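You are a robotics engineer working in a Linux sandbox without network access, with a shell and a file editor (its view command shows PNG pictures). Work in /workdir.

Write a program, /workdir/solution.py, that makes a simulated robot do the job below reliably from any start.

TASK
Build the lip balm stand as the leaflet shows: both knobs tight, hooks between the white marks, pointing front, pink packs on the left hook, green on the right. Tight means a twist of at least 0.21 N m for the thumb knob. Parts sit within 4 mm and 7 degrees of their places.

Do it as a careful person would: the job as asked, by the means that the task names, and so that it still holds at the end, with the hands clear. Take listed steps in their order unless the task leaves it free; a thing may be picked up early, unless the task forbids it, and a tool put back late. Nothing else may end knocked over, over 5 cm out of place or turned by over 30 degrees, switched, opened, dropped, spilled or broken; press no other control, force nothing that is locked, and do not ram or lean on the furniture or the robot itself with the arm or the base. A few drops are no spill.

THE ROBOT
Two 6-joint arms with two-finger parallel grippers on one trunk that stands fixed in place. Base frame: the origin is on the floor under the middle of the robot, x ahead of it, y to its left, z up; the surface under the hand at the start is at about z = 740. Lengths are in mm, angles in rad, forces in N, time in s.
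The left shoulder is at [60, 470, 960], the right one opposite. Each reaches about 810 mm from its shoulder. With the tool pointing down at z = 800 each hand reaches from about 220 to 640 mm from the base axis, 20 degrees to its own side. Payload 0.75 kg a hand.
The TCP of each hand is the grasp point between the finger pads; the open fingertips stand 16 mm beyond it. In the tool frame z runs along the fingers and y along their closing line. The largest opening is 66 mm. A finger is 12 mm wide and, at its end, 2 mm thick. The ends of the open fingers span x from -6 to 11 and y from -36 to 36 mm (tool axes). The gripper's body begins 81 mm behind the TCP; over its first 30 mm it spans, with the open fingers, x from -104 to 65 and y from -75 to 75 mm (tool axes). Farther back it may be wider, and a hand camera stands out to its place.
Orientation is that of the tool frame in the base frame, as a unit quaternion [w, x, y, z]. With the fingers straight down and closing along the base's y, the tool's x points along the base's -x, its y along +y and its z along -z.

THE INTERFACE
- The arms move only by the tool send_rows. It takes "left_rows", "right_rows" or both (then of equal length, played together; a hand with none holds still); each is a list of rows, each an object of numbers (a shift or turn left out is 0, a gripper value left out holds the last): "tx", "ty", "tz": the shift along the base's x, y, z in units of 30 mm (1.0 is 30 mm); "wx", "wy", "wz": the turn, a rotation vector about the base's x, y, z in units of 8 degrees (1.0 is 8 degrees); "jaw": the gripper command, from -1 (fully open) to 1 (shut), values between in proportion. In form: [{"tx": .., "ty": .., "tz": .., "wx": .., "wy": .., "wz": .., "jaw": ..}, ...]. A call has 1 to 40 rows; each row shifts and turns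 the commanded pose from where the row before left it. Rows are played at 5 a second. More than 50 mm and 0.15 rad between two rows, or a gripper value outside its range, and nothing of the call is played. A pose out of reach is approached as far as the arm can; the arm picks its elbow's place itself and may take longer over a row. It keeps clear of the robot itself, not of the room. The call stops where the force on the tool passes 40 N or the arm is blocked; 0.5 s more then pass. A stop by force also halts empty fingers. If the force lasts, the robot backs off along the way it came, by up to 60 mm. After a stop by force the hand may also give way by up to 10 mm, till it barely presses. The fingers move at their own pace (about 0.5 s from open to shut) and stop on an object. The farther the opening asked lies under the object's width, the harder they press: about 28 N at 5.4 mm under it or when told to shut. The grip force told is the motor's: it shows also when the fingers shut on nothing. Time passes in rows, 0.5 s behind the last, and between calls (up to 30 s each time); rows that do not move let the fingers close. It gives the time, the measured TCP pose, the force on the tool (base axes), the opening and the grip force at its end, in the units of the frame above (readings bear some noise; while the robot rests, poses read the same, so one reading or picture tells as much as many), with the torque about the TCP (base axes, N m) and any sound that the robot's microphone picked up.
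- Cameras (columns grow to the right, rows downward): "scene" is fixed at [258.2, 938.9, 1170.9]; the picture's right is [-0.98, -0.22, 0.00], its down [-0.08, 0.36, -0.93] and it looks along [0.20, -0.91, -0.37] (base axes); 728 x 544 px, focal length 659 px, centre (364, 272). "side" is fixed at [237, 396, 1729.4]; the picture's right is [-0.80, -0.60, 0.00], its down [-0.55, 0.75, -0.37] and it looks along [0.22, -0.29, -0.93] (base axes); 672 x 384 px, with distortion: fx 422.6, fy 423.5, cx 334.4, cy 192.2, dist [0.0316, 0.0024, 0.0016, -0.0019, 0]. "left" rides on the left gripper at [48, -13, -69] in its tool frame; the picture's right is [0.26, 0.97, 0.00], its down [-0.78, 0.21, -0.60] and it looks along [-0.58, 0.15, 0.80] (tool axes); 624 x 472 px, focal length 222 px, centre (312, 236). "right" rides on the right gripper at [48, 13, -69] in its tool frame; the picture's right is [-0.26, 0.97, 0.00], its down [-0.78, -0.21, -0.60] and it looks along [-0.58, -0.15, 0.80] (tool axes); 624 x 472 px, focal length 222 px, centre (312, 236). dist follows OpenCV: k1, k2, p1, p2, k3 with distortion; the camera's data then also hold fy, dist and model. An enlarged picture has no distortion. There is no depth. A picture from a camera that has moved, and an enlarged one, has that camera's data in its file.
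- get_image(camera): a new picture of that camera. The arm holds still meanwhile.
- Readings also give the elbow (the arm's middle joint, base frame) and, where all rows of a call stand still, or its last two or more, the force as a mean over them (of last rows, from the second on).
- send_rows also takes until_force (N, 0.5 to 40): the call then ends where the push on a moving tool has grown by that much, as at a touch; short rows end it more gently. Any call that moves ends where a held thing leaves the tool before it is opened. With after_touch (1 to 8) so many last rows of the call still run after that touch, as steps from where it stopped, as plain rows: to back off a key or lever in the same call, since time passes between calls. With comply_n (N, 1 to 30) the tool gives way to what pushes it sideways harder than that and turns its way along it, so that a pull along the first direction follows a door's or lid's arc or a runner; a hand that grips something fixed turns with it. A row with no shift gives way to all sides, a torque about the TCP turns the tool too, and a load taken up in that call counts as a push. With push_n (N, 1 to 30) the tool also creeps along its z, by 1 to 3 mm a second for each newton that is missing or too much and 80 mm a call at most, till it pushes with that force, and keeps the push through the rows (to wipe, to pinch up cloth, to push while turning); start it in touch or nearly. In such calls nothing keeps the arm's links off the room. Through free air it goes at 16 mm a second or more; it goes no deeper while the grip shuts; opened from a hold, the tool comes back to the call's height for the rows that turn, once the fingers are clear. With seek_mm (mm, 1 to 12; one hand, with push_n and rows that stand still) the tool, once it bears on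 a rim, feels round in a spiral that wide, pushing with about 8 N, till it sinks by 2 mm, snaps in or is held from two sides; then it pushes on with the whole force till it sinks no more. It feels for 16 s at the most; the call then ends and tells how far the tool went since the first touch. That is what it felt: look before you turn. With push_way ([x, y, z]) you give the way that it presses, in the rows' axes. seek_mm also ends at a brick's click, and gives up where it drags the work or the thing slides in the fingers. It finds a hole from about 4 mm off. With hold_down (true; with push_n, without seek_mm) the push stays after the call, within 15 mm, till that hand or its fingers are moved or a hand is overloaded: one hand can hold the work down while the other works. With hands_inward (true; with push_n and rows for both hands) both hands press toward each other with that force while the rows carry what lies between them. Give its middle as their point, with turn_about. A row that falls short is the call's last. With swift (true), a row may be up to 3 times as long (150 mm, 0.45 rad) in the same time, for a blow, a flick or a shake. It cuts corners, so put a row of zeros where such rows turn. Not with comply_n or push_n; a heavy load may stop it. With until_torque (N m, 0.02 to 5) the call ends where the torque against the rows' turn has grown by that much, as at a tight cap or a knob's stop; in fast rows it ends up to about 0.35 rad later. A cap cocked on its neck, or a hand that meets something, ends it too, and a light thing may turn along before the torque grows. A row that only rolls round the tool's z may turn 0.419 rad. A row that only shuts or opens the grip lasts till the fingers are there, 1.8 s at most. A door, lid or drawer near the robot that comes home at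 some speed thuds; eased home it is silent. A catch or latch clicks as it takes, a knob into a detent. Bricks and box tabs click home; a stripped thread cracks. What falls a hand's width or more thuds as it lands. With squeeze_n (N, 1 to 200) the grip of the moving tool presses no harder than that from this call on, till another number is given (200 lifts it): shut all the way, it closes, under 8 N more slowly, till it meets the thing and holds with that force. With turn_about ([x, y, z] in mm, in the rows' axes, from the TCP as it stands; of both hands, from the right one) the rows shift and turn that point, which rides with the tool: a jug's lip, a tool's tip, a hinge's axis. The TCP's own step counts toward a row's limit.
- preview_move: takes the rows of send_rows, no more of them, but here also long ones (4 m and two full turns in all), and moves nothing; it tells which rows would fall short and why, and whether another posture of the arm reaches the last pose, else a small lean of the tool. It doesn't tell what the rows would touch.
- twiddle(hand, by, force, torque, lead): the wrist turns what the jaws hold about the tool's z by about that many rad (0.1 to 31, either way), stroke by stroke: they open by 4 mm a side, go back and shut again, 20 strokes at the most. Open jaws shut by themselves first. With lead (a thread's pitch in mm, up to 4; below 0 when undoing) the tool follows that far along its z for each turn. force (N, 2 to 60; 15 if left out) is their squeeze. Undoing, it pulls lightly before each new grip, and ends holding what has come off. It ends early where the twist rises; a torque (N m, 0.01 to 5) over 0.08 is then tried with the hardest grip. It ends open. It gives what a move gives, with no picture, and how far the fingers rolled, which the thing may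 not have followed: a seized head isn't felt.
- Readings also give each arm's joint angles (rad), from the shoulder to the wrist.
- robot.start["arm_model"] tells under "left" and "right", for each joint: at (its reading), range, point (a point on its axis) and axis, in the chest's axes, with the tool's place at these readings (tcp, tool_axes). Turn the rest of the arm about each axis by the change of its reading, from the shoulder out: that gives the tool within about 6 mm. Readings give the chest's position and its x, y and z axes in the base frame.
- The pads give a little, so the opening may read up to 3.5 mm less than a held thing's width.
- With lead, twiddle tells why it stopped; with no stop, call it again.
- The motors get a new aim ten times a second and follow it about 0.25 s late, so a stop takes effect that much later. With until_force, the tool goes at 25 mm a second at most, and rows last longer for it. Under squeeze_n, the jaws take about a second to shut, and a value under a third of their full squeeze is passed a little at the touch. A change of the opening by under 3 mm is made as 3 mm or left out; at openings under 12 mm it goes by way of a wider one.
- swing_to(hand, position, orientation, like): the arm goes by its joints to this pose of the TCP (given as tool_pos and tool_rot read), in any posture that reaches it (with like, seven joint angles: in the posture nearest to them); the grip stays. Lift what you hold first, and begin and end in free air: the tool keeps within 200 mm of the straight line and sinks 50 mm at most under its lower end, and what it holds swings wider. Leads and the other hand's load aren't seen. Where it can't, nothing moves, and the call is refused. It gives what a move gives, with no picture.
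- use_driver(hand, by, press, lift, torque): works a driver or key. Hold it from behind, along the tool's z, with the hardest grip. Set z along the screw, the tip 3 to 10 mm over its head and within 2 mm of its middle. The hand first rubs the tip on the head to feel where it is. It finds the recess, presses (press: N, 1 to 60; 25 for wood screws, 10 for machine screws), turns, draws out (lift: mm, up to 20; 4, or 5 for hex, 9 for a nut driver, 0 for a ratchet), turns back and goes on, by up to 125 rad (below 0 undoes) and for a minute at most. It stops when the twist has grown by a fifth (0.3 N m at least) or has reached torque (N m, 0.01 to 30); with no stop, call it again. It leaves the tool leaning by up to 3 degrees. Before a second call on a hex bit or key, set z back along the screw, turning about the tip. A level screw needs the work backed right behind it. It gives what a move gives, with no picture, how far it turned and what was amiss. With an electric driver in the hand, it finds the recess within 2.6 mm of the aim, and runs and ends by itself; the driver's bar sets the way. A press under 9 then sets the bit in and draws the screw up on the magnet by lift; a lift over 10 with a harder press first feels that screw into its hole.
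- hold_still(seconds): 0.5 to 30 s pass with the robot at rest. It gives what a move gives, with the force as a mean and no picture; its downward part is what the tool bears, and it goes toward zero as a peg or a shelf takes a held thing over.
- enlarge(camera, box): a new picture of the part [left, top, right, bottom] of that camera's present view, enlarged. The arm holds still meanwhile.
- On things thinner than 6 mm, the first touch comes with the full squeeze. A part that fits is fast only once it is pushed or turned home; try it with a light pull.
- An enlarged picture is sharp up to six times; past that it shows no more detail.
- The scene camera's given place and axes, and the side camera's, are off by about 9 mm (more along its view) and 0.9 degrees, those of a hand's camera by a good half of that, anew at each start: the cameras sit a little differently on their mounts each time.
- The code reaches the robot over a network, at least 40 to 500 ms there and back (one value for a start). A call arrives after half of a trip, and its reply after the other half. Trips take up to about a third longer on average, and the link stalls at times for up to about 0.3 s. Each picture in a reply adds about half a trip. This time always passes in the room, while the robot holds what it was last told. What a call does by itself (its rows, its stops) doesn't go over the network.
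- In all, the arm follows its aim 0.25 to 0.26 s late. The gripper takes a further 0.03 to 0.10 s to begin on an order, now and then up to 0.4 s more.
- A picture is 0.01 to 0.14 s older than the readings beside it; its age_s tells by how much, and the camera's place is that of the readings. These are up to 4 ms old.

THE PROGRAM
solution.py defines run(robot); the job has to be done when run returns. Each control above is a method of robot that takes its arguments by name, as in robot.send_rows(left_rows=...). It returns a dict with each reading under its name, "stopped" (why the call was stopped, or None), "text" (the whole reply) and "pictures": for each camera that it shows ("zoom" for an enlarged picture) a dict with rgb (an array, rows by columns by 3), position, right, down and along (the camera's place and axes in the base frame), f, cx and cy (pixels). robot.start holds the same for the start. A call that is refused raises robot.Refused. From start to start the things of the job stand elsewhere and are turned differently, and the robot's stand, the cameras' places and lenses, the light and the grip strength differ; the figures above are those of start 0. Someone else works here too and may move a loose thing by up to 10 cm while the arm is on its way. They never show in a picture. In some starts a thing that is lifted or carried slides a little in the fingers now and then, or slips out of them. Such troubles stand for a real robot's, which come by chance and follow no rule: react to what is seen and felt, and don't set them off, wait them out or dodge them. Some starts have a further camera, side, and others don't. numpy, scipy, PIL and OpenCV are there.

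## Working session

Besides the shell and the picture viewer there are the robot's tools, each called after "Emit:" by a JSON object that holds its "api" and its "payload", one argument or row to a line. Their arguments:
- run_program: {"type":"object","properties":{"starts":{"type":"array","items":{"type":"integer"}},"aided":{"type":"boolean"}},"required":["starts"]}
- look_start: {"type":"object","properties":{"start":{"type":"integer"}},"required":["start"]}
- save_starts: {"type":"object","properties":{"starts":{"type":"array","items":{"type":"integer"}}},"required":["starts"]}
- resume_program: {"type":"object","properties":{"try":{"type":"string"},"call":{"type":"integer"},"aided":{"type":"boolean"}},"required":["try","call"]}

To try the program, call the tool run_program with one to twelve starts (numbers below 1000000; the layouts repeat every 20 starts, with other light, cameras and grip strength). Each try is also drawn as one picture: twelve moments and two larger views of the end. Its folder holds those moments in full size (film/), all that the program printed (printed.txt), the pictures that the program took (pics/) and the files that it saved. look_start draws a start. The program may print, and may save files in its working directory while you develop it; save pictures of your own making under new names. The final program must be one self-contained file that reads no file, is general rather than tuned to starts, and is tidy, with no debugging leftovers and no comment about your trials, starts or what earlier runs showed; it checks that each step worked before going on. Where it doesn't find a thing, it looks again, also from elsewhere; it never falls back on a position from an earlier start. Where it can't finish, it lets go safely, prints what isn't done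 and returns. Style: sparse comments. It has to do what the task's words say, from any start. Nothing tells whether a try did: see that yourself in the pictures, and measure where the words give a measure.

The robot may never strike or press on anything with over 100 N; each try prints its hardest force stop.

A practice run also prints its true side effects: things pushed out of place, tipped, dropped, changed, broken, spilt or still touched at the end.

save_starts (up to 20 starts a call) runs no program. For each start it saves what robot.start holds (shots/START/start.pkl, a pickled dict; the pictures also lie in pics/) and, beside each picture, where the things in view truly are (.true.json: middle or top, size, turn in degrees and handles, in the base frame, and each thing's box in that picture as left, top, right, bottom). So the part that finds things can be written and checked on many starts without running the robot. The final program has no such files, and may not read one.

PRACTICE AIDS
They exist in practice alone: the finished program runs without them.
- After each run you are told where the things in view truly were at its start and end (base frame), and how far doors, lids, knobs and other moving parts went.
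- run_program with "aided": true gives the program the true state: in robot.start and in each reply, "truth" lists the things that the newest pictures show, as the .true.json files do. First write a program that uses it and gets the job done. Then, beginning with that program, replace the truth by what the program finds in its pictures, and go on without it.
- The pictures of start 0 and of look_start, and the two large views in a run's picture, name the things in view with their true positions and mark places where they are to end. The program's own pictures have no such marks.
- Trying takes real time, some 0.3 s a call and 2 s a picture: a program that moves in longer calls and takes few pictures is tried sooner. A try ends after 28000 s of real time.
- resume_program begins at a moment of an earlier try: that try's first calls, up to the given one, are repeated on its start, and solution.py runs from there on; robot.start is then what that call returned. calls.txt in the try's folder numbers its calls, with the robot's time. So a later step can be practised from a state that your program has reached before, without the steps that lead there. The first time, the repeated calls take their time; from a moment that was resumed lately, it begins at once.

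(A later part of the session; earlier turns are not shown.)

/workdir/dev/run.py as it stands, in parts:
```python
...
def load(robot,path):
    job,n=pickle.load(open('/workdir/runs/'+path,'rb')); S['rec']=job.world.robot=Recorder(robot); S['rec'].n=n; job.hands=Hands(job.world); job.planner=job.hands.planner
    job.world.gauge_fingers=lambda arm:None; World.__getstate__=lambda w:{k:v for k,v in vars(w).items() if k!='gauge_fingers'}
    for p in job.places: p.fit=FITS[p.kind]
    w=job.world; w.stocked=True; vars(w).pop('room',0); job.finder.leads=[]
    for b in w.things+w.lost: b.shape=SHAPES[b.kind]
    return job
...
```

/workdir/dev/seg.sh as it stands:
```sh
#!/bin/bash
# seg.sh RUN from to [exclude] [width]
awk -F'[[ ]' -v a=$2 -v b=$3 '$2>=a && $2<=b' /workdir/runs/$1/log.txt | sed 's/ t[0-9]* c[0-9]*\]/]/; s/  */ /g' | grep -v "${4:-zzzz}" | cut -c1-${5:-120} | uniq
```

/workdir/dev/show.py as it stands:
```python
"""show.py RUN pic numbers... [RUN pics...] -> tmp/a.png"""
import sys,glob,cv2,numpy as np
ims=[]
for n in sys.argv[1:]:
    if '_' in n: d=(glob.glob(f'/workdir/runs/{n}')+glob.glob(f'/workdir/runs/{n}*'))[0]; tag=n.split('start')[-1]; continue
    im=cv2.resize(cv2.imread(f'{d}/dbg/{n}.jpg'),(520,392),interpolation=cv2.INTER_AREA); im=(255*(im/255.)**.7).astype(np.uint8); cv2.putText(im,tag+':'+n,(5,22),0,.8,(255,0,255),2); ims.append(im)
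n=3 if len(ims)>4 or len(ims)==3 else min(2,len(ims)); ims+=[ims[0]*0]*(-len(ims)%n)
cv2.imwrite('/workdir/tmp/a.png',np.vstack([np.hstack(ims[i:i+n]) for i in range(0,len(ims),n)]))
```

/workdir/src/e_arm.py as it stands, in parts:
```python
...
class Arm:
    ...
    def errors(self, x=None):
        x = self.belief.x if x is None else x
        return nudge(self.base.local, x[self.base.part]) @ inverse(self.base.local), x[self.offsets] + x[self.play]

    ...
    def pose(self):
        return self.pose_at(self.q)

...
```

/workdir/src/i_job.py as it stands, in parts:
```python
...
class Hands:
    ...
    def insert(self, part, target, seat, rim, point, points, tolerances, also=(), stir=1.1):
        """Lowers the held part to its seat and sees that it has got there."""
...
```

```bash
cd /workdir; cat dev/stock.sh | head -5; for s in 21 38 28; do echo "== $s"; grep -h "TROUBLE\|STOP\|SOUND\|DRAG\|PLACE\|plan \|LAYDOWN\|CHECK\|NOTSEEN block" runs/032_start$s/log.txt | cut -c1-170 | awk 'NR>8' | head -44; done
```

```text
#!/bin/bash
for d in /workdir/runs/$1*; do echo "${d##*/} $(tail -1 $d/log.txt | cut -d']' -f1)] scans $(grep -c SCAN $d/log.txt) $(grep -h 'FOUND\|PROBE.*False\|NOTSEEN\|TROUBLE' $d/log.txt | cut -d']' -f2- | sed 's/ FOUND \([a-z]*\) \[[^]]*\] [-0-9.]* /\1/; s/  */ /g; s/\[ /[/; s/\.[0-9]*//g' | tr '\n' ' ')"; done
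== 21
[131 t187 c35] PLACE left post 2.1
[131 t187 c35] plan post 2.1 left at[  0.   0. 100.] z[ 0.  -1.  -0.3] y[1. 0. 0.]
[143 t211 c38] plan post 0.5 left at[ -0.  -0. 100.] z[ 0.  -1.  -0.3] y[ 1.  0. -0.]
[161 t244 c40] CHECKPOINT 2 call 161
[161 t244 c40] PLACE cross bar 1.4
[161 t244 c40] plan bar 1.4 left at[ 0.  0. 10.] z[-0.3  0.  -1. ] y[0. 1. 0.]
[178 t275 c42] plan bar 0.4 left at[ 0. -0. 10.] z[-0.3 -0.  -1. ] y[-0.  1. -0.]
[193 t310 c49] CHECKPOINT 3 call 193
[193 t310 c49] PLACE left knob 1.3
[193 t310 c49] plan knob 1.3 left at[ 0.  3. 13.] z[ 0.  0. -1.] y[1. 0. 0.]
[203 t327 c50] plan knob 0.4 left at[-0.  4. 13.] z[ 0. -0. -1.] y[ 1. -0.  0.]
[424 t595 c62] CHECKPOINT 4 call 424
[424 t595 c62] PLACE right knob 1.9
[424 t595 c62] plan knob 1.9 left at[ 0.  3. 14.] z[ 0.   0.5 -0.9] y[1. 0. 0.]
[441 t620 c63] plan knob 0.7 left at[-0.  2. 14.] z[-0.   0.5 -0.9] y[ 1. -0. -0.]
[725 t1041 c76] CHECKPOINT 5 call 725
[725 t1041 c78] PLACE right hook 8.0
[725 t1041 c79] plan hook 8.0 left at[  0. -24.  -9.] z[ 0.6  0.5 -0.6] y[-0.7 -0.  -0.7]
[741 t1072 c80] plan hook None
[741 t1072 c80] LAYDOWN hook
[741 t1072 c80] TROUBLE no way to handle the hook | fetch < mount < advance
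[741 t1072 c80] PLACE left hook 40
[741 t1072 c80] plan hook None
[741 t1072 c80] LAYDOWN hook
[743 t1085 c80] STOP send_rows stopped in row 9 (left hand): the held thing left the tool; the commanded pose is now the measured one 
[743 t1085 c80] TROUBLE the hook has slipped out | send < drive < travel < lay_down < fetch < mount < advance
[746 t1088 c81]   NOTSEEN block pic 176
[747 t1088 c82]   NOTSEEN block pic 177
[750 t1095 c83]   NOTSEEN block pic 179
[752 t1099 c84]   NOTSEEN block pic 180
[754 t1104 c85]   NOTSEEN block pic 181
[756 t1108 c86]   NOTSEEN block pic 182
[758 t1113 c87]   NOTSEEN block pic 183
[760 t1117 c89]   NOTSEEN block pic 184
[762 t1122 c90]   NOTSEEN block pic 185
[764 t1127 c92]   NOTSEEN block pic 186
[770 t1140 c95] STOP send_rows None  right_elbow: [118.0, -430.1, 1257.9] left joints allow a turn about the tool's z of: [1.745, -4.189] chest position: [-0.0, 0.2, 959.
[770 t1140 c95] TROUBLE the left arm was stopped on its way | travel < scan < sweep < take_stock < recover
[771 t1140 c96]   NOTSEEN block pic 190
[772 t1140 c97]   NOTSEEN block pic 191
[775 t1147 c98]   NOTSEEN block pic 193
[777 t1151 c98]   NOTSEEN block pic 194
[794 t1177 c105]   NOTSEEN block pic 205
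[796 t1183 c106]   NOTSEEN block pic 206
== 38
[149 t212 c35] CHECKPOINT 2 call 149
[149 t212 c35] PLACE cross bar 3.2
[149 t212 c35] plan bar 3.2 left at[ 0.  0. 10.] z[ 0.7  0.  -0.7] y[ 0. -1.  0.]
[158 t228 c36] plan bar 0.7 left at[-1.  0. 10.] z[ 0.7  0.  -0.7] y[ 0. -1. -0.]
[169 t250 c39] CHECKPOINT 3 call 169
[169 t250 c40] PLACE left knob 1.6
[169 t250 c40] plan knob 1.6 left at[-3.  0. 13.] z[-0.3  0.  -1. ] y[0. 1. 0.]
[182 t270 c41] plan knob 0.6 left at[-3.  0. 12.] z[-0.3 -0.  -1. ] y[-0.  1. -0.]
[439 t657 c51] CHECKPOINT 4 call 439
[439 t657 c51] PLACE right knob 2.8
[439 t657 c52] plan knob 2.8 left at[ 2. -0. 15.] z[ 0.7 -0.  -0.7] y[-0. -1.  0.]
[460 t695 c55] plan knob 0.9 left at[ 2.  0. 16.] z[ 0.7  0.  -0.8] y[-0. -1. -0.]
[842 t1223 c70] CHECKPOINT 5 call 842
[842 t1223 c72] PLACE right hook 7.9
[842 t1223 c72] plan hook 7.9 right at[  0. -24.  -9.] z[-0.7  0.5 -0.4] y[-0.5  0.   0.9]
[855 t1242 c73] plan hook None
[855 t1242 c73] LAYDOWN hook
[855 t1242 c73] TROUBLE no way to handle the hook | fetch < mount < advance
[855 t1242 c73] PLACE left hook 40
[855 t1242 c73] plan hook None
[855 t1242 c73] LAYDOWN hook
[855 t1242 c73] TROUBLE no way to handle the hook | fetch < mount < advance
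[855 t1242 c74] PLACE left hook 40
[855 t1242 c74] plan hook None
[855 t1242 c74] LAYDOWN hook
[855 t1242 c74] TROUBLE no way to handle the hook | fetch < mount < advance
[855 t1242 c74] PLACE left hook 40
[855 t1242 c74] plan hook None
[855 t1242 c74] LAYDOWN hook
[855 t1242 c74] TROUBLE no way to handle the hook | fetch < mount < advance
[855 t1242 c75] PLACE left hook 40
[855 t1242 c75] plan hook None
[855 t1242 c75] LAYDOWN hook
[855 t1242 c75] TROUBLE no way to handle the hook | fetch < mount < advance
[855 t1242 c75] PLACE left hook 40
[855 t1242 c75] plan hook None
[855 t1242 c75] LAYDOWN hook
[855 t1242 c75] TROUBLE no way to handle the hook | fetch < mount < advance
[855 t1242 c75] PLACE left hook 40
[855 t1242 c76] plan hook None
[855 t1242 c76] LAYDOWN hook
[855 t1242 c76] TROUBLE no way to handle the hook | fetch < mount < advance
[855 t1242 c76] PLACE left hook 40
[855 t1242 c76] plan hook None
== 28
[192 t313 c63] TROUBLE the foot can't be found | sweep < take_stock < recover
[211 t349 c71] TROUBLE the foot can't be found | sweep < take_stock < recover
[239 t420 c83] PLACE left post 2.3
[239 t420 c83] plan post 2.3 left at[-1.  4. 80.] z[-0.1 -1.   0. ] y[ 1.  -0.1 -0. ]
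[406 t700 c109] CHECKPOINT 1 call 406
[406 t700 c109] PLACE right post 2.1
[406 t700 c109] plan post 2.1 left at[  0.   0. 100.] z[ 0.  -1.  -0.3] y[1. 0. 0.]
[419 t722 c110] plan post 0.5 left at[ -0.   0. 100.] z[-0.  -1.  -0.3] y[ 1. -0.  0.]
[439 t753 c113] CHECKPOINT 2 call 439
[439 t753 c113] PLACE cross bar 3.1
[439 t753 c113] plan bar 3.1 left at[ 0.  0. 10.] z[ 0.5  0.  -0.9] y[0. 1. 0.]
[457 t795 c119] plan bar 0.7 left at[-3.  0. 11.] z[ 0.5 -0.  -0.9] y[-0.  1. -0.]
[469 t820 c122] CHECKPOINT 3 call 469
[469 t820 c123] PLACE right knob 1.3
[469 t820 c123] plan knob 1.3 left at[ 3. -0. 13.] z[ 0.  0. -1.] y[-0. -1.  0.]
[487 t844 c124] plan knob 0.5 left at[ 3.  0. 13.] z[ 0. -0. -1.] y[ 0. -1.  0.]
[708 t1109 c135] CHECKPOINT 4 call 708
[708 t1109 c135] PLACE left knob 2.0
[708 t1109 c135] plan knob 2.0 left at[ 0. -3. 14.] z[ 0.  -0.5 -0.9] y[-1.  0.  0.]
[725 t1134 c136] plan knob 0.7 left at[-0. -5. 12.] z[-0.  -0.5 -0.9] y[-1. -0.  0.]
[1036 t1591 c148] CHECKPOINT 5 call 1036
[1036 t1591 c148] DRAG [522.6 213.6 740.6] 169.6 ('left', array([98., 30., 62.]), array([-0.9,  0. , -0.5]), '[521.1 185.1 740.6] -172.5')
[1055 t1630 c154] DRAGGED [518.2 181.8 740.1] -176.3
[1055 t1630 c155] DRAG [518.2 181.8 740.1] -176.3 ('left', array([98., 30., 62.]), array([-0.3,  0.7, -0.6]), '[448.9 144.4 740.9] -171.4')
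[1082 t1673 c156] DRAGGED [451.8 149.8 740.9] -169.8
[1082 t1673 c156] DRAG [451.8 149.8 740.9] -169.8 ('left', array([-98.,  30.,  62.]), array([-0.8,  0.3, -0.5]), '[450.8 195.6 740.8] -139.7')
[1123 t1730 c157] DRAGGED [451.2 199.  740.8] -145.5
[1123 t1730 c157] DRAG [451.2 199.  740.8] -145.5 ('left', array([98., 30., 62.]), array([ 0.8,  0.3, -0.5]), '[494.4 183.7 740.3] -115.5')
[1142 t1763 c157] DRAGGED [493.6 173.3 740.3] -120.4
[1142 t1763 c158] DRAG [493.6 173.3 740.3] -120.4 ('left', array([-98.,  30.,  62.]), array([ 0.6,  0.6, -0.5]), '[439.  150.6 740.8] -102.3')
[1168 t1800 c159] DRAGGED [489.8 174.  740.8] -119.6
[1168 t1800 c159] DRAG [489.8 174.  740.8] -119.6 ('left', array([-98.,  30.,  62.]), array([ 0.6,  0.6, -0.5]), '[435.5 150.5 741.2] -101.5')
[1194 t1832 c159] DRAGGED [480.6 162.4 741.3] -120.5
[1194 t1832 c160] DRAG [480.6 162.4 741.3] -120.5 ('left', array([-98.,  30.,  62.]), array([ 0.8,  0.3, -0.5]), '[436.1 161.  741.7] -98.0')
[1211 t1858 c160] DRAGGED [437.8 161.3 741.7] -101.7
[1211 t1858 c160] DRAG [437.8 161.3 741.7] -101.7 None
[1211 t1858 c163] PLACE right hook 7.7
[1211 t1858 c164] plan hook 7.7 right at[  0. -68.  -6.] z[-0.8  0.3 -0.5] y[ 0.5  0.  -0.9] -> at[0. 0. 1.] z[ 0.5  0.  -0.9] y[0. 1. 0.] H[321.  56. 993.]
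[1224 t1881 c165] plan hook 5.8 right at[  0. -68.  -6.] z[-0.8  0.3 -0.5] y[ 0.5 -0.1 -0.9] -> at[0. 0. 1.] z[ 0.5  0.  -0.9] y[0. 1. 0.] H[ 362. -103.  999.]
[1246 t1917 c167] plan hook 1.1 left at[ 1. -0. -0.] z[ 0.5 -0.  -0.9] y[ 0.  1. -0.]
[1265 t1944 c169] CHECKPOINT 6 call 1265
[1265 t1944 c169] PLACE left hook 8.2
[1265 t1944 c170] plan hook 8.2 right at[  0. -68.  -6.] z[-0.7  0.  -0.7] y[-0.7 -0.   0.7] -> at[-9.  0. -2.] z[ 0.5  0.  -0.9] y[ 0. -1.  0.] H[ 272.  -11. 1070.]
[1279 t1962 c170] plan hook 5.9 right at[ -0. -68.  -6.] z[-0.7  0.  -0.7] y[-0.7  0.   0.7] -> at[-9.  0. -2.] z[ 0.5  0.  -0.9] y[ 0. -1.  0.] H[326. -26. 951.]
```

```bash
cd /workdir; grep -h "TROUBLE\|STOP\|SOUND\|DRAG\|PLACE\|plan \|LAYDOWN\|CHECK\|FOUND\|PROBE" runs/032_start28/log.txt | cut -c1-170 | awk '(NR<=22)||(NR>66 && NR<90)'; cat tmp/t7.py; ls runs/032_start28 | head -30
```

```text
[58 t51 c19] FOUND bar [313.  137.6 740. ] 101.9 [-10.   11.6   0. ]
[66 t64 c22] FOUND block [477.9 -70.1 740. ] -82.2 None
[67 t64 c23] FOUND knob [318.9 327.5 740. ] 58.9 [-5.1  3.5  0.5]
[70 t69 c24] FOUND foot [517.5 209.5 740.2] -179.5 [ 3.4 13.5  0.2]
[71 t69 c25] FOUND knob [315.9 407.  740. ] -153.3 [-4.2  8.   0.5]
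[83 t90 c30] FOUND rack [469.  501.3 740. ] -178.6 None
[95 t114 c31] PROBE hook on block True
[96 t114 c31] PROBE hook on block True
[97 t114 c32] PROBE pink on block True
[98 t114 c32] PROBE green on block True
[99 t114 c32] PROBE green on block True
[100 t114 c32] PROBE pink on block True
[103 t120 c33] FOUND post [399.5 382.7 748. ] 101.4 [-6.7  1.8 -0.1]
[107 t127 c35] FOUND post [389.7 316.  748.1] 88.3 [-4.3  1.8 -0.1]
[107 t127 c35] CHECKPOINT 0 call 107
[107 t127 c37] PLACE left post 4.0
[107 t127 c37] plan post 4.0 left at[  0.   3. 100.] z[ 0.2 -1.   0. ] y[1.  0.2 0. ]
[125 t154 c38] plan post 1.1 left at[-0.  2. 99.] z[-0. -1.  0.] y[ 1. -0.  0.]
[152 t218 c46] TROUBLE the foot isn't where it should be | survey < align < insert < set_post < mount < advance
[173 t262 c55] TROUBLE the foot can't be found | sweep < take_stock < recover
[192 t313 c63] TROUBLE the foot can't be found | sweep < take_stock < recover
[211 t349 c71] TROUBLE the foot can't be found | sweep < take_stock < recover
[1304 t1996 c173] PLACE left hook 6.0
[1304 t1996 c173] plan hook 6.0 right at[  3. -83.   3.] z[-0.7  0.  -0.7] y[-0.7  0.   0.7] -> at[0. 0. 1.] z[ 0.5  0.  -0.9] y[0. 1. 0.] H[ 398.   66. 1046.]
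[1312 t2012 c175] TROUBLE the hook isn't where it should be | survey < grasp < fetch < mount < advance
[1319 t2024 c177] PLACE left hook 5.7
[1319 t2024 c177] plan hook 5.8 right at[  1. -67.  -1.] z[-0.6  0.6 -0.6] y[-0.7  0.   0.7] -> at[0. 0. 1.] z[ 0.5  0.  -0.9] y[0. 1. 0.] H[327. -90. 974.]
[1334 t2046 c178] plan hook 0.9 left at[ 0. -0.  3.] z[ 0.5 -0.  -0.9] y[0. 1. 0.]
[1365 t2093 c182] CHECKPOINT 7 call 1365
[1365 t2093 c183] PLACE rear pink pack 1.1
[1365 t2093 c183] plan pink 1.1 left at[-16.   0. 104.] z[ 0.3  0.  -1. ] y[0. 1. 0.]
[1371 t2106 c184] TROUBLE the pink pack isn't where it should be | survey < grasp < fetch < mount < advance
[1376 t2114 c187] PROBE pink on block False
[1423 t2210 c207] TROUBLE the pink pack can't be found | sweep < take_stock < recover
[1428 t2218 c209] PROBE pink on block False
[1474 t2317 c230] TROUBLE the pink pack can't be found | sweep < take_stock < recover
[1481 t2328 c233] PROBE pink on block False
[1526 t2432 c255] TROUBLE the pink pack can't be found | sweep < take_stock < recover
[1533 t2444 c258] PROBE pink on block False
[1582 t2546 c280] TROUBLE the pink pack can't be found | sweep < take_stock < recover
[1589 t2564 c284] PROBE pink on block False
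[1637 t2660 c308] TROUBLE the pink pack can't be found | sweep < take_stock < recover
[1644 t2670 c311] PROBE pink on block False
[1685 t2756 c332] TROUBLE the pink pack can't be found | sweep < take_stock < recover
[1692 t2765 c335] PROBE pink on block False
import sys; sys.path.insert(0,'/workdir/dev')
from tools import *
job,n=pickle.load(open('/workdir/runs/'+sys.argv[1],'rb')); w=job.world; w.stocked=True; vars(w).pop('room',0); P=Planner(w)
g=P.grips['hook']; k=g.width==12
print(job.base.part.pose[:3,3].round(), k.sum(), sorted(set(map(tuple,apply(g.pose[k],PAD).round().astype(int).tolist()))))
for pl in job.steps[3]:
    for arm in w.arms:
        c=P.putting(arm,None,pl.ways(job.base.part.pose),g)[0]; 
        print(pl.name,arm.hand,np.isfinite(c[k]).sum(),c[k].min().round(1),np.isfinite(c[~k]).sum(),c[~k].min().round(1))
for part in w.all('hook'):
    for arm in w.arms:
        c=P.taking(arm,part,g); print('take',arm.hand,np.isfinite(c[k]).sum(),c[k].min().round(1),np.isfinite(c[~k]).sum())
calls.txt
ck_0.pkl
ck_1.pkl
ck_2.pkl
ck_3.pkl
ck_4.pkl
ck_5.pkl
ck_6.pkl
ck_7.pkl
dbg
film
film.png
log.txt
pics
printed.txt
solution.py
talk.txt
```

```bash
cd /workdir; dev/seg.sh 032_start28 125 160 "settle" 130 | head -70
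```

```text
[125] pic87 left x1.2 post q0.73 n265 z1.2 d[0.1 0.1 -0.2 | -0.4 0.1 0.7]
[125] pic87 left x1.2 post q0.73 n265 z0.7 d[-0.6 2.6 1.6 | 0.7 0.0 0.7]
[125] survey post sigma [0.8 0.5 0.6 | 0.8 0.3 0.2] abs[-4.6 3.3 -0.5]
[125] plan post 1.1 left at[-0. 2. 99.] z[-0. -1. 0.] y[ 1. -0. 0.]
[127] travel left [593. 167. 927.] err [-0.7 0.5 -0.9 | -0.1 -0.0 0.3]
[128] pic88 scene x2.2 foot q0.80 n195 z0.5 d[0.0 0.0 0.0 | -0.0 -0.0 -0.0]
[128] pic88 scene x2.2 post q0.76 n171 z0.4 d[-0.2 0.5 -0.1 | -0.2 -0.1 0.3]
[128] pic88 scene x2.2 post q0.76 n171 z0.3 d[-0.2 0.4 -0.0 | -0.5 -0.1 0.4]
[129] pic89 left x1.2 post q0.74 n255 z2.0 d[-0.5 1.4 1.4 | -0.2 -0.1 0.8]
[129] pic89 left x1.2 post q0.79 n179 z1.5 d[-1.3 3.9 5.6 | 0.1 -0.5 0.5]
[130] travel right [374. 44. 996.] err [3.0 -2.2 1.9 | 0.2 0.3 -0.4]
[131] pic90 right x2.0 foot q0.75 n111 z4.6 d[-5.3 -4.3 -4.7 | 0.7 -0.9 -0.1]
[131] pic90 right x2.0 post q0.73 n85 z4.5 d[-3.3 -1.6 -1.0 | -0.0 -0.6 0.7]
[131] pic90 right x2.0 post q0.88 n80 z1.7 d[-3.6 -5.9 6.4 | 1.3 -0.9 0.7]
[132] travel right [ 527. 6. 1025.] err [-3.2 2.0 -1.3 | -0.3 0.3 0.4]
[133] pic91 right x2.6 foot q0.29 n92 z1.9 d[3.2 -4.1 -2.9 | 0.6 0.3 0.1]
[133] pic91 right x2.6 foot q0.46 n93 z1.9 d[-12.7 -9.2 10.3 | -7.2 -2.1 -9.1]
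[133] pic91 right x2.6 foot q0.52 n107 z3.7 d[-24.0 -18.1 16.3 | 0.3 -1.2 -2.0]
[133] pic91 right x2.6 post q0.36 n284 z1.4 d[1.8 -2.3 -2.6 | 0.2 -0.0 -0.2]
[133] pic91 right x2.6 post q0.52 n272 z2.6 d[-8.5 12.7 4.5 | 0.3 -0.8 -0.6]
[134] travel right [584. -11. 938.] err [1.0 -0.4 -1.9 | 0.1 -0.3 0.1]
[135] pic92 right x2.1 foot q0.17 n176 z4.1 d[-4.3 1.6 3.9 | -0.8 0.5 0.8]
[135] pic92 right x2.1 foot q0.32 n179 z2.8 d[-6.8 -14.4 7.4 | -13.0 1.6 -2.3]
[135] pic92 right x2.1 foot q0.33 n176 z2.9 d[-8.0 -11.4 1.8 | -13.7 2.1 -2.4]
[135] NOTSEEN foot pic 92
[135] pic92 right x2.1 post q0.25 n248 z1.8 d[3.0 -1.0 0.8 | -0.0 0.0 0.6]
[135] pic92 right x2.1 post q0.61 n194 z3.2 d[-17.3 -11.5 -8.8 | 0.2 1.7 -1.6]
[135] survey post sigma [2.7 3.2 5.7 | 1.7 0.6 2.4] abs[ 6.9 3.3 14.8] rel[ 11.9 -29.9 12.8]
[136] pic93 right x5.4 foot q0.17 n299 z2.0 d[-2.6 -1.6 -1.3 | -0.5 0.1 -0.2]
[136] pic93 right x5.4 foot q0.49 n286 z3.8 d[-10.0 -32.5 32.0 | 1.8 -1.5 -1.8]
[136] pic93 right x5.4 foot q0.55 n287 z4.0 d[-14.0 -25.1 19.8 | 1.9 -1.3 -1.8]
[136] pic93 right x5.4 post q0.54 n51 z1.0 d[-5.0 1.2 -0.4 | 0.0 0.3 0.1]
[136] pic93 right x5.4 post q0.96 n15 z2.9 d[-23.3 4.8 -1.7 | 0.0 0.3 1.4]
[137] pic94 left x1.0 post q0.67 n145 z1.4 d[0.4 2.0 -0.7 | 0.0 -0.4 0.2]
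[137] pic94 left x1.0 post q0.81 n213 z1.6 d[1.8 -0.6 -10.2 | 1.1 0.5 1.0]
[138] pic95 scene x6.0 foot q0.27 n113 z3.0 d[5.5 -2.8 0.4 | 0.3 0.7 -0.6]
[138] pic95 scene x6.0 foot q0.62 n216 z4.9 d[5.9 22.7 -63.7 | -0.8 0.5 0.3]
[139] travel right [570. 22. 935.] err [2.2 0.1 -1.5 | 0.5 0.3 -0.4]
[140] pic96 right x5.0 foot q0.31 n258 z3.7 d[-9.2 -36.9 7.1 | -2.5 -0.3 -3.7]
[140] pic96 right x5.0 foot q0.57 n242 z2.5 d[-23.4 -20.0 17.5 | -1.3 0.6 -1.0]
[140] pic96 right x5.0 post q0.57 n185 z2.7 d[0.8 3.8 6.3 | -0.6 -0.2 -0.1]
[140] pic96 right x5.0 post q0.74 n90 z3.3 d[-14.3 2.5 -15.1 | 1.1 -0.6 -0.5]
[141] travel right [338. 94. 888.] err [-3.3 -0.4 0.9 | 0.2 -0.3 0.0]
[142] pic97 right x6.0 foot q0.27 n253 z1.3 d[-0.8 -1.8 -1.2 | 0.2 0.0 0.0]
[142] pic97 right x6.0 foot q0.84 n267 z6.5 d[-37.3 6.7 -5.2 | 1.7 -1.1 -0.1]
[142] pic97 right x6.0 post q0.52 n94 z2.7 d[-4.1 -2.0 0.1 | -0.3 0.0 -0.1]
[142] pic97 right x6.0 post q0.59 n82 z3.1 d[-4.7 -0.3 7.2 | -1.4 -1.9 -1.5]
[143] travel right [ 585. -134. 876.] err [2.3 -1.6 2.0 | -0.0 -0.7 0.0]
[144] pic98 right x6.0 foot q0.28 n278 z2.5 d[4.1 4.0 2.8 | -0.4 0.5 -0.1]
[144] pic98 right x6.0 foot q0.27 n280 z2.0 d[-4.3 2.0 -7.6 | -20.9 0.9 6.6]
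[144] pic98 right x6.0 foot q0.35 n253 z3.0 d[-13.0 8.4 -26.0 | -3.6 -1.0 0.7]
[144] NOTSEEN foot pic 98
[144] pic98 right x6.0 post q0.30 n141 z2.6 d[5.6 0.2 -1.7 | -0.2 0.5 0.2]
[144] pic98 right x6.0 post q0.51 n128 z2.1 d[11.0 7.6 1.2 | -0.9 0.7 -0.1]
[144] survey post sigma [2.8 2.5 3.2 | 1.1 1.2 1.1] abs[0.4 2.4 8.9] rel[10.1 4. 7.8]
[149] pic99 right x6.0 foot q0.28 n278 z2.0 d[2.8 3.5 2.3 | -0.4 0.3 -0.1]
[149] pic99 right x6.0 foot q0.30 n279 z2.1 d[-8.4 8.2 -20.7 | -12.3 0.7 3.9]
[149] pic99 right x6.0 foot q0.29 n280 z2.0 d[-8.6 8.5 -19.7 | -11.7 0.6 3.8]
[149] NOTSEEN foot pic 99
[149] pic99 right x6.0 post q0.62 n212 z3.2 d[-6.3 0.8 2.3 | -0.6 0.1 0.1]
[149] pic99 right x6.0 post q0.69 n213 z1.3 d[-6.4 0.8 2.6 | -1.1 0.2 0.3]
[150] pic100 left x1.2 post q0.82 n182 z3.3 d[-0.6 6.8 -0.2 | -0.1 0.3 -0.0]
[151] travel right [ 623. -106. 932.] err [-0.2 -1.0 -6.5 | 0.1 0.5 0.3]
[152] pic101 right x6.0 foot q0.28 n273 z2.3 d[-1.9 -1.1 -1.4 | -0.4 -0.2 -0.4]
[152] pic101 right x6.0 foot q0.46 n198 z3.1 d[-20.6 -23.0 32.7 | -6.5 -0.4 -4.2]
[152] pic101 right x6.0 foot q0.45 n199 z3.1 d[-20.8 -23.3 33.1 | -6.5 -0.5 -4.1]
[152] NOTSEEN foot pic 101
[152] pic101 right x6.0 post q0.56 n221 z2.8 d[4.4 -1.7 0.4 | 0.1 0.4 -0.4]
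[152] pic101 right x6.0 post q0.65 n177 z2.8 d[-14.1 -2.2 -10.1 | 0.0 0.0 -1.6]
[152] TROUBLE the foot isn't where it should be | survey < align < insert < set_post < mount < advance
```

```bash
cd /workdir; python3 dev/show.py 032_start28 88 90 91 92 93 95; grep -n "truth\|moved\|Someone" runs/032_start28/talk.txt | head -3; python3 - <<'E'
import sys; sys.path.insert(0,'/workdir/dev')
from tools import *
for n in (60,80,86,88,89,90,91,92,95,101,120):
    s=pickle.load(open(f'/workdir/runs/032_start28/dbg/{n}.pkl','rb'))
    print(n,[(np.round(t['centre']),t.get('yaw')) for t in s['truth'] if t['name']=='stand foot'],[ (b.pose[:3,3].round()) for b in s['world'].all('foot')], s['world'].arms[1].errors()[1].round(3), s['world'].belief.x[s['world'].arms[1].base.part].round(3))
E
```

```text
60 [(array([514., 196., 764.]), 179.0)] [array([516., 211., 740.])] [-0.   -0.   -0.    0.03 -0.   -0.03] [ 0.01 -0.76  0.16  0.    0.   -0.  ]
80 [(array([514., 196., 764.]), 179.0)] [array([508., 198., 740.])] [ 0.02 -0.   -0.01  0.02 -0.04 -0.07] [ 1.88  2.8   0.24  0.   -0.    0.01]
86 [(array([514., 196., 764.]), 179.0)] [array([509., 198., 740.])] [ 0.02 -0.   -0.01  0.02 -0.04 -0.07] [ 2.06  2.92  0.2   0.   -0.    0.01]
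88 [(array([514., 196., 764.]), 179.0)] [array([509., 198., 740.])] [ 0.02 -0.   -0.01  0.02 -0.04 -0.07] [ 2.12  2.93  0.2   0.   -0.    0.01]
89 [(array([514., 196., 764.]), 179.0)] [array([509., 198., 740.])] [ 0.02 -0.   -0.01  0.02 -0.04 -0.07] [ 2.25  2.9   0.2   0.   -0.    0.01]
90 [(array([514., 196., 764.]), 179.0)] [array([509., 198., 740.])] [ 0.02 -0.   -0.01  0.02 -0.04 -0.07] [ 2.26  2.87  0.21  0.   -0.    0.01]
91 [(array([514., 196., 764.]), 179.0)] [array([508., 199., 740.])] [ 0.02  0.   -0.02  0.02 -0.03 -0.07] [ 4.64  1.36  0.47  0.   -0.01  0.01]
92 [(array([514., 196., 764.]), 179.0)] [array([509., 229., 742.])] [ 0.02  0.01 -0.01  0.01 -0.03 -0.06] [ 5.04  1.75  1.24  0.   -0.01  0.01]
95 [(array([514., 196., 764.]), 179.0)] [array([522., 258., 746.])] [ 0.03  0.01 -0.01  0.01 -0.03 -0.05] [ 5.98  1.94  2.22  0.   -0.01  0.01]
101 [(array([514., 196., 764.]), 179.0)] [array([504., 195., 741.])] [ 0.03  0.01 -0.01 -0.01 -0.02 -0.04] [ 6.55  2.5   2.94  0.01 -0.01  0.01]
120 [(array([514., 196., 764.]), 179.0)] [] [ 0.03  0.01  0.01 -0.01 -0.03 -0.03] [ 6.59  3.87  2.89  0.01 -0.01  0.01]
```

View /workdir/tmp/a.png

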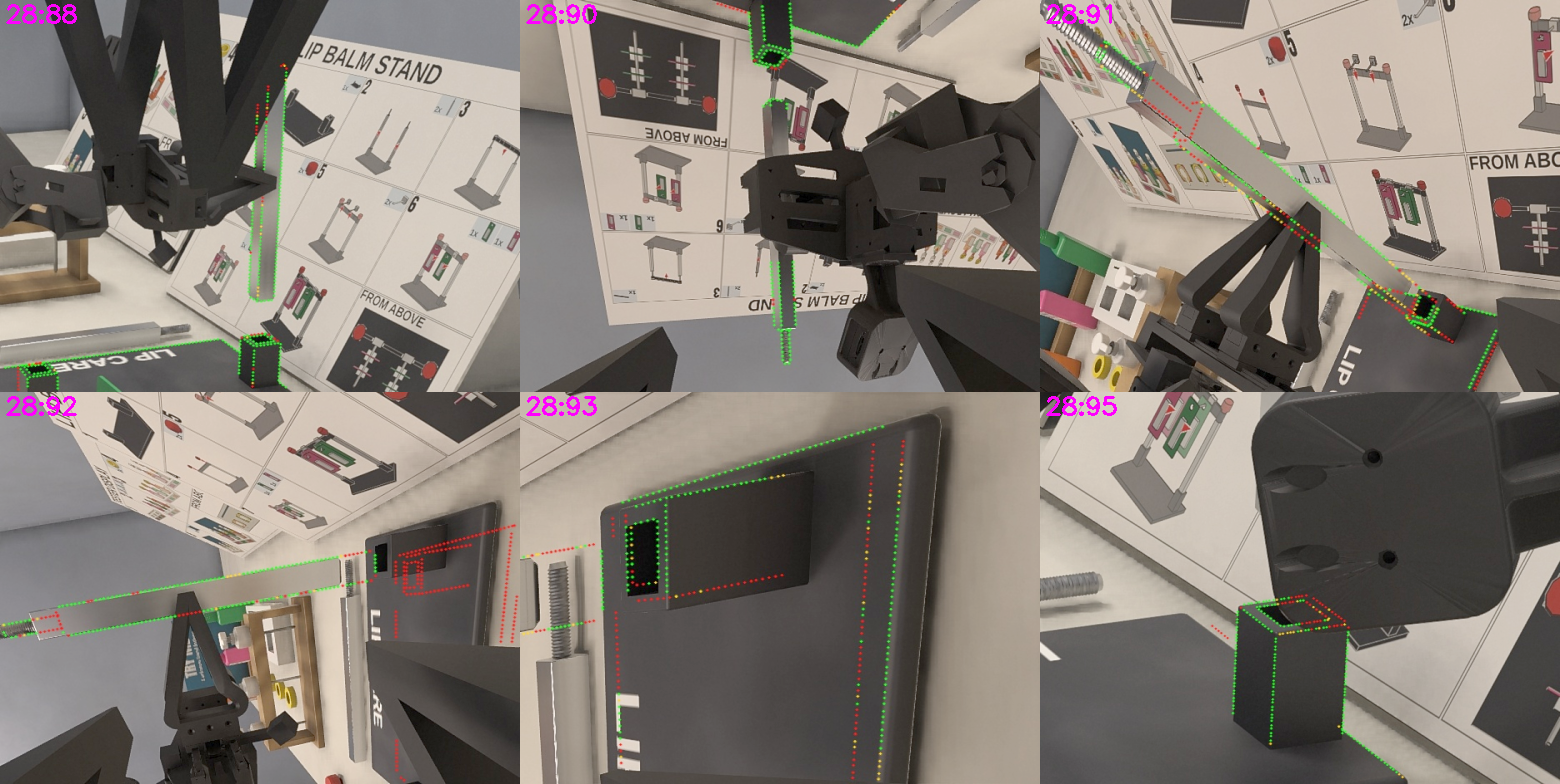

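```bash
cd /workdir; export OMP_NUM_THREADS=1; for s in 21 38 28 22 24 26 30 31 32 35 36 37; do echo "== $s $(grep -h 'FOUND block\|FOUND rack' runs/032_start$s/log.txt | head -2| cut -d']' -f2-3 | tr '\n' ' ')"; grep -h "plan hook" runs/032_start$s/log.txt | cut -d']' -f2- | sed 's/  */ /g' | cut -c1-150 | head -5 ; done; for s in 21 38; do python3 tmp/t7.py 032_start$s/ck_5.pkl; done
```

```text
== 21  FOUND block [ 456.7 -104.7  740. ] -67.3 None  FOUND rack [465.6 492.1 739.9] 0.1 [-7.5  2.1 21.4 
 plan hook 8.0 left at[ 0. -24. -9.] z[ 0.6 0.5 -0.6] y[-0.7 -0. -0.7]
 plan hook None
 plan hook None
 plan hook 7.7 right at[ 0. -68. -6.] z[-0.8 0.3 -0.5] y[ 0.5 0. -0.9] -> at[0. 0. 1.] z[ 0.5 0. -0.9] y[ 0. -1. 0.] H[ 377. 10. 1026.]
== 38  FOUND block [530.3 -86.1 740. ] -94.4 [-3.8  4.9 -0.1  FOUND rack [473.9 489.4 740.1] -0.0 [ 0.9 -0.6 21.6 
 plan hook 7.9 right at[ 0. -24. -9.] z[-0.7 0.5 -0.4] y[-0.5 0. 0.9]
 plan hook None
 plan hook None
 plan hook None
 plan hook None
== 28  FOUND block [477.9 -70.1 740. ] -82.2 None  FOUND rack [469.  501.3 740. ] -178.6 None 
 plan hook 7.7 right at[ 0. -68. -6.] z[-0.8 0.3 -0.5] y[ 0.5 0. -0.9] -> at[0. 0. 1.] z[ 0.5 0. -0.9] y[0. 1. 0.] H[321. 56. 993.]
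 plan hook 5.8 right at[ 0. -68. -6.] z[-0.8 0.3 -0.5] y[ 0.5 -0.1 -0.9] -> at[0. 0. 1.] z[ 0.5 0. -0.9] y[0. 1. 0.] H[ 362. -103. 999.]
 plan hook 1.1 left at[ 1. -0. -0.] z[ 0.5 -0. -0.9] y[ 0. 1. -0.]
 plan hook 8.2 right at[ 0. -68. -6.] z[-0.7 0. -0.7] y[-0.7 -0. 0.7] -> at[-9. 0. -2.] z[ 0.5 0. -0.9] y[ 0. -1. 0.] H[ 272. -11. 1070.]
 plan hook 5.9 right at[ -0. -68. -6.] z[-0.7 0. -0.7] y[-0.7 0. 0.7] -> at[-9. 0. -2.] z[ 0.5 0. -0.9] y[ 0. -1. 0.] H[326. -26. 951.]
== 22  FOUND block [467.5 -46.9 740. ] -96.0 None  FOUND rack [467.3 544.1 740.2] 0.1 None 
 plan hook 7.7 right at[ 0. -68. -6.] z[-0.8 0.3 -0.5] y[ 0.5 0. -0.9] -> at[0. 0. 1.] z[ 0.5 0. -0.9] y[ 0. -1. 0.] H[ 296. 61. 1027.]
 plan hook 5.3 right at[ 1. -68. -6.] z[-0.8 0.3 -0.5] y[ 0.5 -0.1 -0.9] -> at[0. 0. 1.] z[ 0.5 0. -0.9] y[ 0. -1. 0.] H[335. -4. 953.]
 plan hook 0.8 left at[ 1. -0. 2.] z[ 0.5 0. -0.9] y[ 0. -1. 0.]
 plan hook 9.0 right at[ 0. -68. -6.] z[-0.7 0. -0.7] y[-0.7 -0. 0.7] -> at[5. 0. 1.] z[ 0.7 0. -0.7] y[0. 1. 0.] H[ 340. 22. 1065.]
 plan hook 6.5 right at[ -1. -67. -7.] z[-0.7 0. -0.7] y[-0.7 0. 0.7] -> at[5. 0. 1.] z[ 0.7 0. -0.7] y[0. 1. 0.] H[ 276. 69. 1012.]
== 24  FOUND block [ 552.7 -117.7  739.9] -111.7 [ 5.7 -1.7 -0.1  FOUND rack [465.6 495.7 739.9] 0.7 None 
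 plan hook 11.1 right at[ 0. -68. -6.] z[-0.7 0.5 -0.4] y[ 0.5 -0. -0.9] -> at[ 9. 0. -2.] z[-0.3 0. -1. ] y[0. 1. 0.] H[ 381. -130. 1116.]
 plan hook 8.0 right at[ -1. -68. -7.] z[-0.7 0.5 -0.5] y[ 0.5 -0.1 -0.9] -> at[ 9. 0. -2.] z[ 0. 0. -1.] y[ 0. -1. 0.] H[ 442. 4. 1092.]
 plan hook 1.7 left at[ 8. 0. -1.] z[ 0. 0. -1.] y[-0. -1. -0.]
 plan hook 9.5 right at[ 0. -68. -6.] z[-0.9 -0. -0.5] y[-0.5 0. 0.9] -> at[0. 0. 1.] z[ 0.3 0. -1. ] y[ 0. -1. 0.] H[ 339. 36. 1152.]
 plan hook 6.2 right at[ 0. -67. -6.] z[-0.9 0. -0.5] y[-0.5 0. 0.9] -> at[0. 0. 1.] z[ 0.3 0. -1. ] y[ 0. -1. 0.] H[ 300. -32. 1147.]
== 26  FOUND block [ 501.3 -156.6  740. ] -77.2 [ 3.3 -1.6 -0.   FOUND rack [422.1 441.4 740. ] -179.4 [-0.9  1.5 21.5 
 plan hook 7.6 right at[ 0. -24. -9.] z[-0.7 0.5 -0.4] y[-0.5 0. 0.9]
 plan hook 4.2 right at[ 1. -23. -8.] z[-0.7 0.5 -0.4] y[-0.5 0. 0.9]
 plan hook 6.5 right at[ 0. -24. -9.] z[-0.6 0.5 -0.6] y[-0.7 0. 0.7]
 plan hook 3.8 right at[ -0. -21. -9.] z[-0.6 0.5 -0.6] y[-0.7 0. 0.7]
== 30  FOUND block [ 614.8 -260.5  740. ] -94.0 [-0.2  0.5 -0.1  FOUND rack [525.1 337.4 739.9] -0.2 None 
 plan hook 16.6 right at[ 0. -68. -6.] z[ 0.2 0.3 -0.9] y[ 1. -0. 0.3] -> at[ 0. -24. -9.] z[-0.9 0.3 -0.2] y[ 0.3 -0. -1. ] H[ 254. -80. 1011.]
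 plan hook 12.1 right at[ -1. -68. -7.] z[ 0.2 0.3 -0.9] y[1. 0. 0.3] -> at[ 0. -24. -9.] z[-0.9 0.3 -0.2] y[ 0.3 -0. -1. ] H[ 373. -8. 1028.]
 plan hook 4.8 left at[ 1. -24. -8.] z[-0.9 0.3 -0.3] y[ 0.3 -0.1 -1. ]
 plan hook 13.7 right at[ 0. -68. -6.] z[-0.7 0.3 -0.7] y[-0.7 0. 0.7] -> at[ 0. -24. -9.] z[ 0.2 -0.3 -0.9] y[1. 0. 0.3] H[ 304. 98. 1022.]
 plan hook 10.3 right at[ -0. -68. -7.] z[-0.7 0.3 -0.7] y[-0.7 0. 0.7] -> at[ 0. -24. -9.] z[ 0.2 -0.3 -0.9] y[1. 0. 0.3] H[ 332. 89. 1019.]
== 31  FOUND block [496.5 -33.3 740. ] -79.8 None  FOUND rack [518.9 545.5 740. ] 0.3 [-4.   5.6 21.5 
 plan hook 6.4 left at[ 0. -24. -9.] z[ 0.4 0.5 -0.7] y[-0.9 0. -0.5]
 plan hook 3.5 left at[ 0. -23. -9.] z[ 0.4 0.5 -0.7] y[-0.9 -0. -0.5]
 plan hook 8.1 right at[ 0. -68. -6.] z[-0.8 0.3 -0.5] y[ 0.5 0. -0.9] -> at[0. 0. 1.] z[ 0.5 0. -0.9] y[0. 1. 0.] H[ 290. -32. 1086.]
 plan hook 5.3 right at[ 2. -69. -6.] z[-0.8 0.3 -0.5] y[ 0.5 -0.1 -0.9] -> at[0. 0. 1.] z[ 0.5 0. -0.9] y[0. 1. 0.] H[ 345. -50. 1044.]
 plan hook 0.8 left at[-0. -0. 1.] z[ 0.5 0. -0.9] y[-0. 1. 0.]
== 32  FOUND block [ 467.1 -249.8  739.9] -84.6 [ 8.1  6.1 -0.1  FOUND rack [478.1 345.4 740. ] -179.6 [ 5.1  5.4 21.5 
 plan hook 2.9 right at[0. 0. 1.] z[-0.5 0. -0.9] y[0. 1. 0.]
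 plan hook 1.2 right at[-0. -0. 1.] z[-0.5 0. -0.9] y[-0. 1. 0.]
 plan hook 6.5 right at[ 0. -24. -9.] z[-0.4 0.5 -0.7] y[-0.9 -0. 0.5]
 plan hook 3.9 right at[ -1. -24. -10.] z[-0.4 0.5 -0.7] y[-0.9 -0. 0.5]
== 35  FOUND block [520.6 -95.6 740. ] -77.3 [ 5.6  8.4 -0.1  FOUND rack [412.3 499.9 740. ] -179.1 [-10.7  10.   21.5 
 plan hook 8.1 right at[ 0. -68. -6.] z[-0.8 0.3 -0.5] y[ 0.5 0. -0.9] -> at[0. 0. 1.] z[ 0.5 0. -0.9] y[0. 1. 0.] H[ 333. 115. 1110.]
 plan hook 5.2 right at[ 0. -69. -8.] z[-0.8 0.3 -0.5] y[ 0.5 -0. -0.9] -> at[0. 0. 1.] z[ 0.5 0. -0.9] y[0. 1. 0.] H[ 426. 4. 1136.]
 plan hook 0.8 left at[-1. -0. -0.] z[ 0.5 -0. -0.9] y[-0. 1. -0.]
 plan hook 9.1 right at[ 0. -68. -6.] z[-0.5 0.3 -0.8] y[-0.9 0. 0.5] -> at[0. 0. 1.] z[ 0.7 0. -0.7] y[0. 1. 0.] H[291. 60. 960.]
 plan hook 6.2 right at[ -1. -68. -7.] z[-0.5 0.3 -0.8] y[-0.9 0. 0.5] -> at[0. 0. 1.] z[ 0.7 0. -0.7] y[0. 1. 0.] H[ 423. 75. 1080.]
== 36  FOUND block [ 526.1 -150.7  740. ] -68.9 [-10.9   3.3  -0.1  FOUND rack [424.2 440.5 740. ] -0.4 None 
 plan hook 8.9 right at[ 0. -68. -6.] z[-0.7 0.3 -0.7] y[ 0.7 -0. -0.7] -> at[0. 0. 1.] z[ 0.5 0. -0.9] y[0. 1. 0.] H[ 317. 117. 1090.]
 plan hook 6.0 right at[ 1. -68. -7.] z[-0.7 0.3 -0.7] y[ 0.7 -0. -0.7] -> at[0. 0. 1.] z[ 0.5 0. -0.9] y[0. 1. 0.] H[ 314. -76. 1111.]
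 plan hook 1.1 left at[0. 0. 1.] z[ 0.5 0. -0.9] y[-0. 1. 0.]
 plan hook 9.6 right at[ 0. -68. -6.] z[-0.7 0.3 -0.7] y[-0.7 0. 0.7] -> at[0. 0. 1.] z[ 0.5 0. -0.9] y[ 0. -1. 0.] H[ 329. -63. 1098.]
 plan hook 5.6 right at[ -1. -69. -7.] z[-0.7 0.3 -0.7] y[-0.7 0. 0.7] -> at[0. 0. 1.] z[ 0.5 0. -0.9] y[ 0. -1. 0.] H[325. -97. 981.]
== 37  FOUND block [ 491.2 -124.3  739.9] -73.0 [-4.8 -2.3 -0.1  FOUND rack [468.9 440.  739.9] -0.1 None 
 plan hook 10.8 right at[ 0. -68. -6.] z[-0.7 0.5 -0.4] y[ 0.5 -0. -0.9] -> at[0. 0. 1.] z[-0.5 0. -0.9] y[ 0. -1. 0.] H[ 303. 46. 1110.]
 plan hook 8.6 right at[ 1. -67. -6.] z[-0.7 0.5 -0.4] y[ 0.5 -0. -0.9] -> at[-9. 0. 1.] z[-0.5 0. -0.9] y[ 0. -1. 0.] H[ 303. 136. 1048.]
 plan hook 1.0 left at[-7. 0. 0.] z[-0.5 0. -0.9] y[-0. -1. 0.]
 plan hook 11.9 right at[ 0. -45. -8.] z[-0.8 0.3 -0.5] y[-0.5 -0. 0.9] -> at[-9. 0. -2.] z[ 0. 0. -1.] y[ 0. -1. 0.] H[ 291. -41. 1033.]
 plan hook 7.6 right at[ -1. -44. -9.] z[-0.8 0.3 -0.5] y[-0.5 0. 0.9] -> at[-9. 0. -2.] z[ 0. 0. -1.] y[ 0. -1. 0.] H[ 357. -83. 1052.]
[518. 159. 740.] 194 [(-9, 0, -5), (-9, 0, -2), (-9, 0, 1), (-5, 0, -2), (-5, 0, 1), (0, 0, 1), (5, 0, -2), (5, 0, 1), (9, 0, -5), (9, 0, -2), (9, 0, 1)]
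left hook left 47 0.5 24 3.5
left hook right 0 inf 17 3.9
right hook left 32 0.7 18 3.6
right hook right 0 inf 0 inf
take left 0 inf 5
take right 0 inf 29
take left 0 inf 0
take right 0 inf 57
[554. 154. 740.] 194 [(-9, 0, -5), (-9, 0, -2), (-9, 0, 1), (-5, 0, -2), (-5, 0, 1), (0, 0, 1), (5, 0, -2), (5, 0, 1), (9, 0, -5), (9, 0, -2), (9, 0, 1)]
left hook left 17 0.9 128 3.4
left hook right 0 inf 0 inf
right hook left 4 1.7 114 3.4
right hook right 0 inf 11 4.1
take left 0 inf 0
take right 0 inf 6
take left 0 inf 0
take right 0 inf 41
```

```bash
cd /workdir; ls runs/032_start21/film runs/032_start38/film | head -40; sed -n 1,120p src/c_parts.py | grep -n "def hook" -A22; grep -n "def block" -A18 src/c_parts.py
```

```text
runs/032_start21/film:
00_0s.png
01_51s.png
02_104s.png
03_150s.png
04_255s.png
05_406s.png
06_615s.png
07_802s.png
08_991s.png
09_1167s.png
10_1445s.png
11_1774s.png

runs/032_start38/film:
00_0s.png
01_35s.png
02_85s.png
03_127s.png
04_210s.png
05_293s.png
06_457s.png
07_628s.png
08_779s.png
09_911s.png
10_1124s.png
11_1250s.png
72:def hook_shape():
73-    s = Shape()
74-    s.box([-12, -6.3, 0], [12, 6.3, 2.9], 0.5)
75-    s.box([-12, -6.3, -19], [12, -3.3, 0], 0.4, skip=(3,))
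76-    s.box([-12, 3.3, -15.8], [12, 6.3, 0], 0.4, skip=(3,))
77-    s.rod(ROD_ROOT, ROD_KNEE, 2.3, (0, 0), sides=12)
78-    s.rod(ROD_KNEE, ROD_TIP, 2.3, (0, 1), sides=12)
79-    return s.finish()
80-
81-
82-def pack_shape(tone):
83-    s, upright = Shape(tone), spin(X * np.pi / 2)
84-    card, hole = apply(upright, oblong(26, 57.5, 3)) + 57.5 * Z, apply(upright, oblong(6.12, 6.27, 3.54)) + HOLE
85-    for y in (-1, 1):
86-        s.loop(card[::-y] + y * 0.9 * Y, y * Y)
87-        s.loop(hole[::y] + y * 0.9 * Y, y * Y)
88-    for x0, x1, z0, z1 in [(-25, 25, 1, 94.5), (-25, 25, 107.5, 114.5), (-25, -6.5, 80, 114), (6.5, 25, 80, 114)]:
89-        s.box([x0, -0.8, z0], [x1, 0.8, z1], weight=0, block=False)
90-    s.block([-26, -1, 0], [26, 1, 115])
91-    s.box([-12, -9.5, 15], [12, 9.5, 75], weight=0)
92-    return s.finish()
93-
94-
52:def block_shape():
53-    s = Shape("wood")
54-    s.box([-75, -150, 0], [75, 150, 16], 1, base=0.3)
55-    s.box([-70, 117, 16], [70, 123, 55.9], 0.8, skip=(-3,), weight=0.5)
56-    return s.finish()
57-
58-
59-def rack_shape():
60-    s = Shape("wood", 0.5)
61-    s.box([-115, -32, 0], [115, 32, 11], 1, base=0.3)
62-    s.box([-104.7, -20.8, 70.7], [104.7, 20.8, 90], 1, block=False)
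63-    s.block([-104.7, -20.8, 0], [104.7, 20.8, 90])
64-    for x in (-99.7, 99.7):
65-        s.box([x - 5, -20.8, 11], [x + 5, 20.8, 70.7], 1, skip=(3, -3), weight=0.5, block=False)
66-    for x in (-75, 0, 75):
67-        s.box([x - 16, -16, 90], [x + 16, 16, 133], weight=0)
68-        s.box([x - 7, -29, 118], [x + 7, 29, 133], weight=0)
69-    return s.finish()
70-
```

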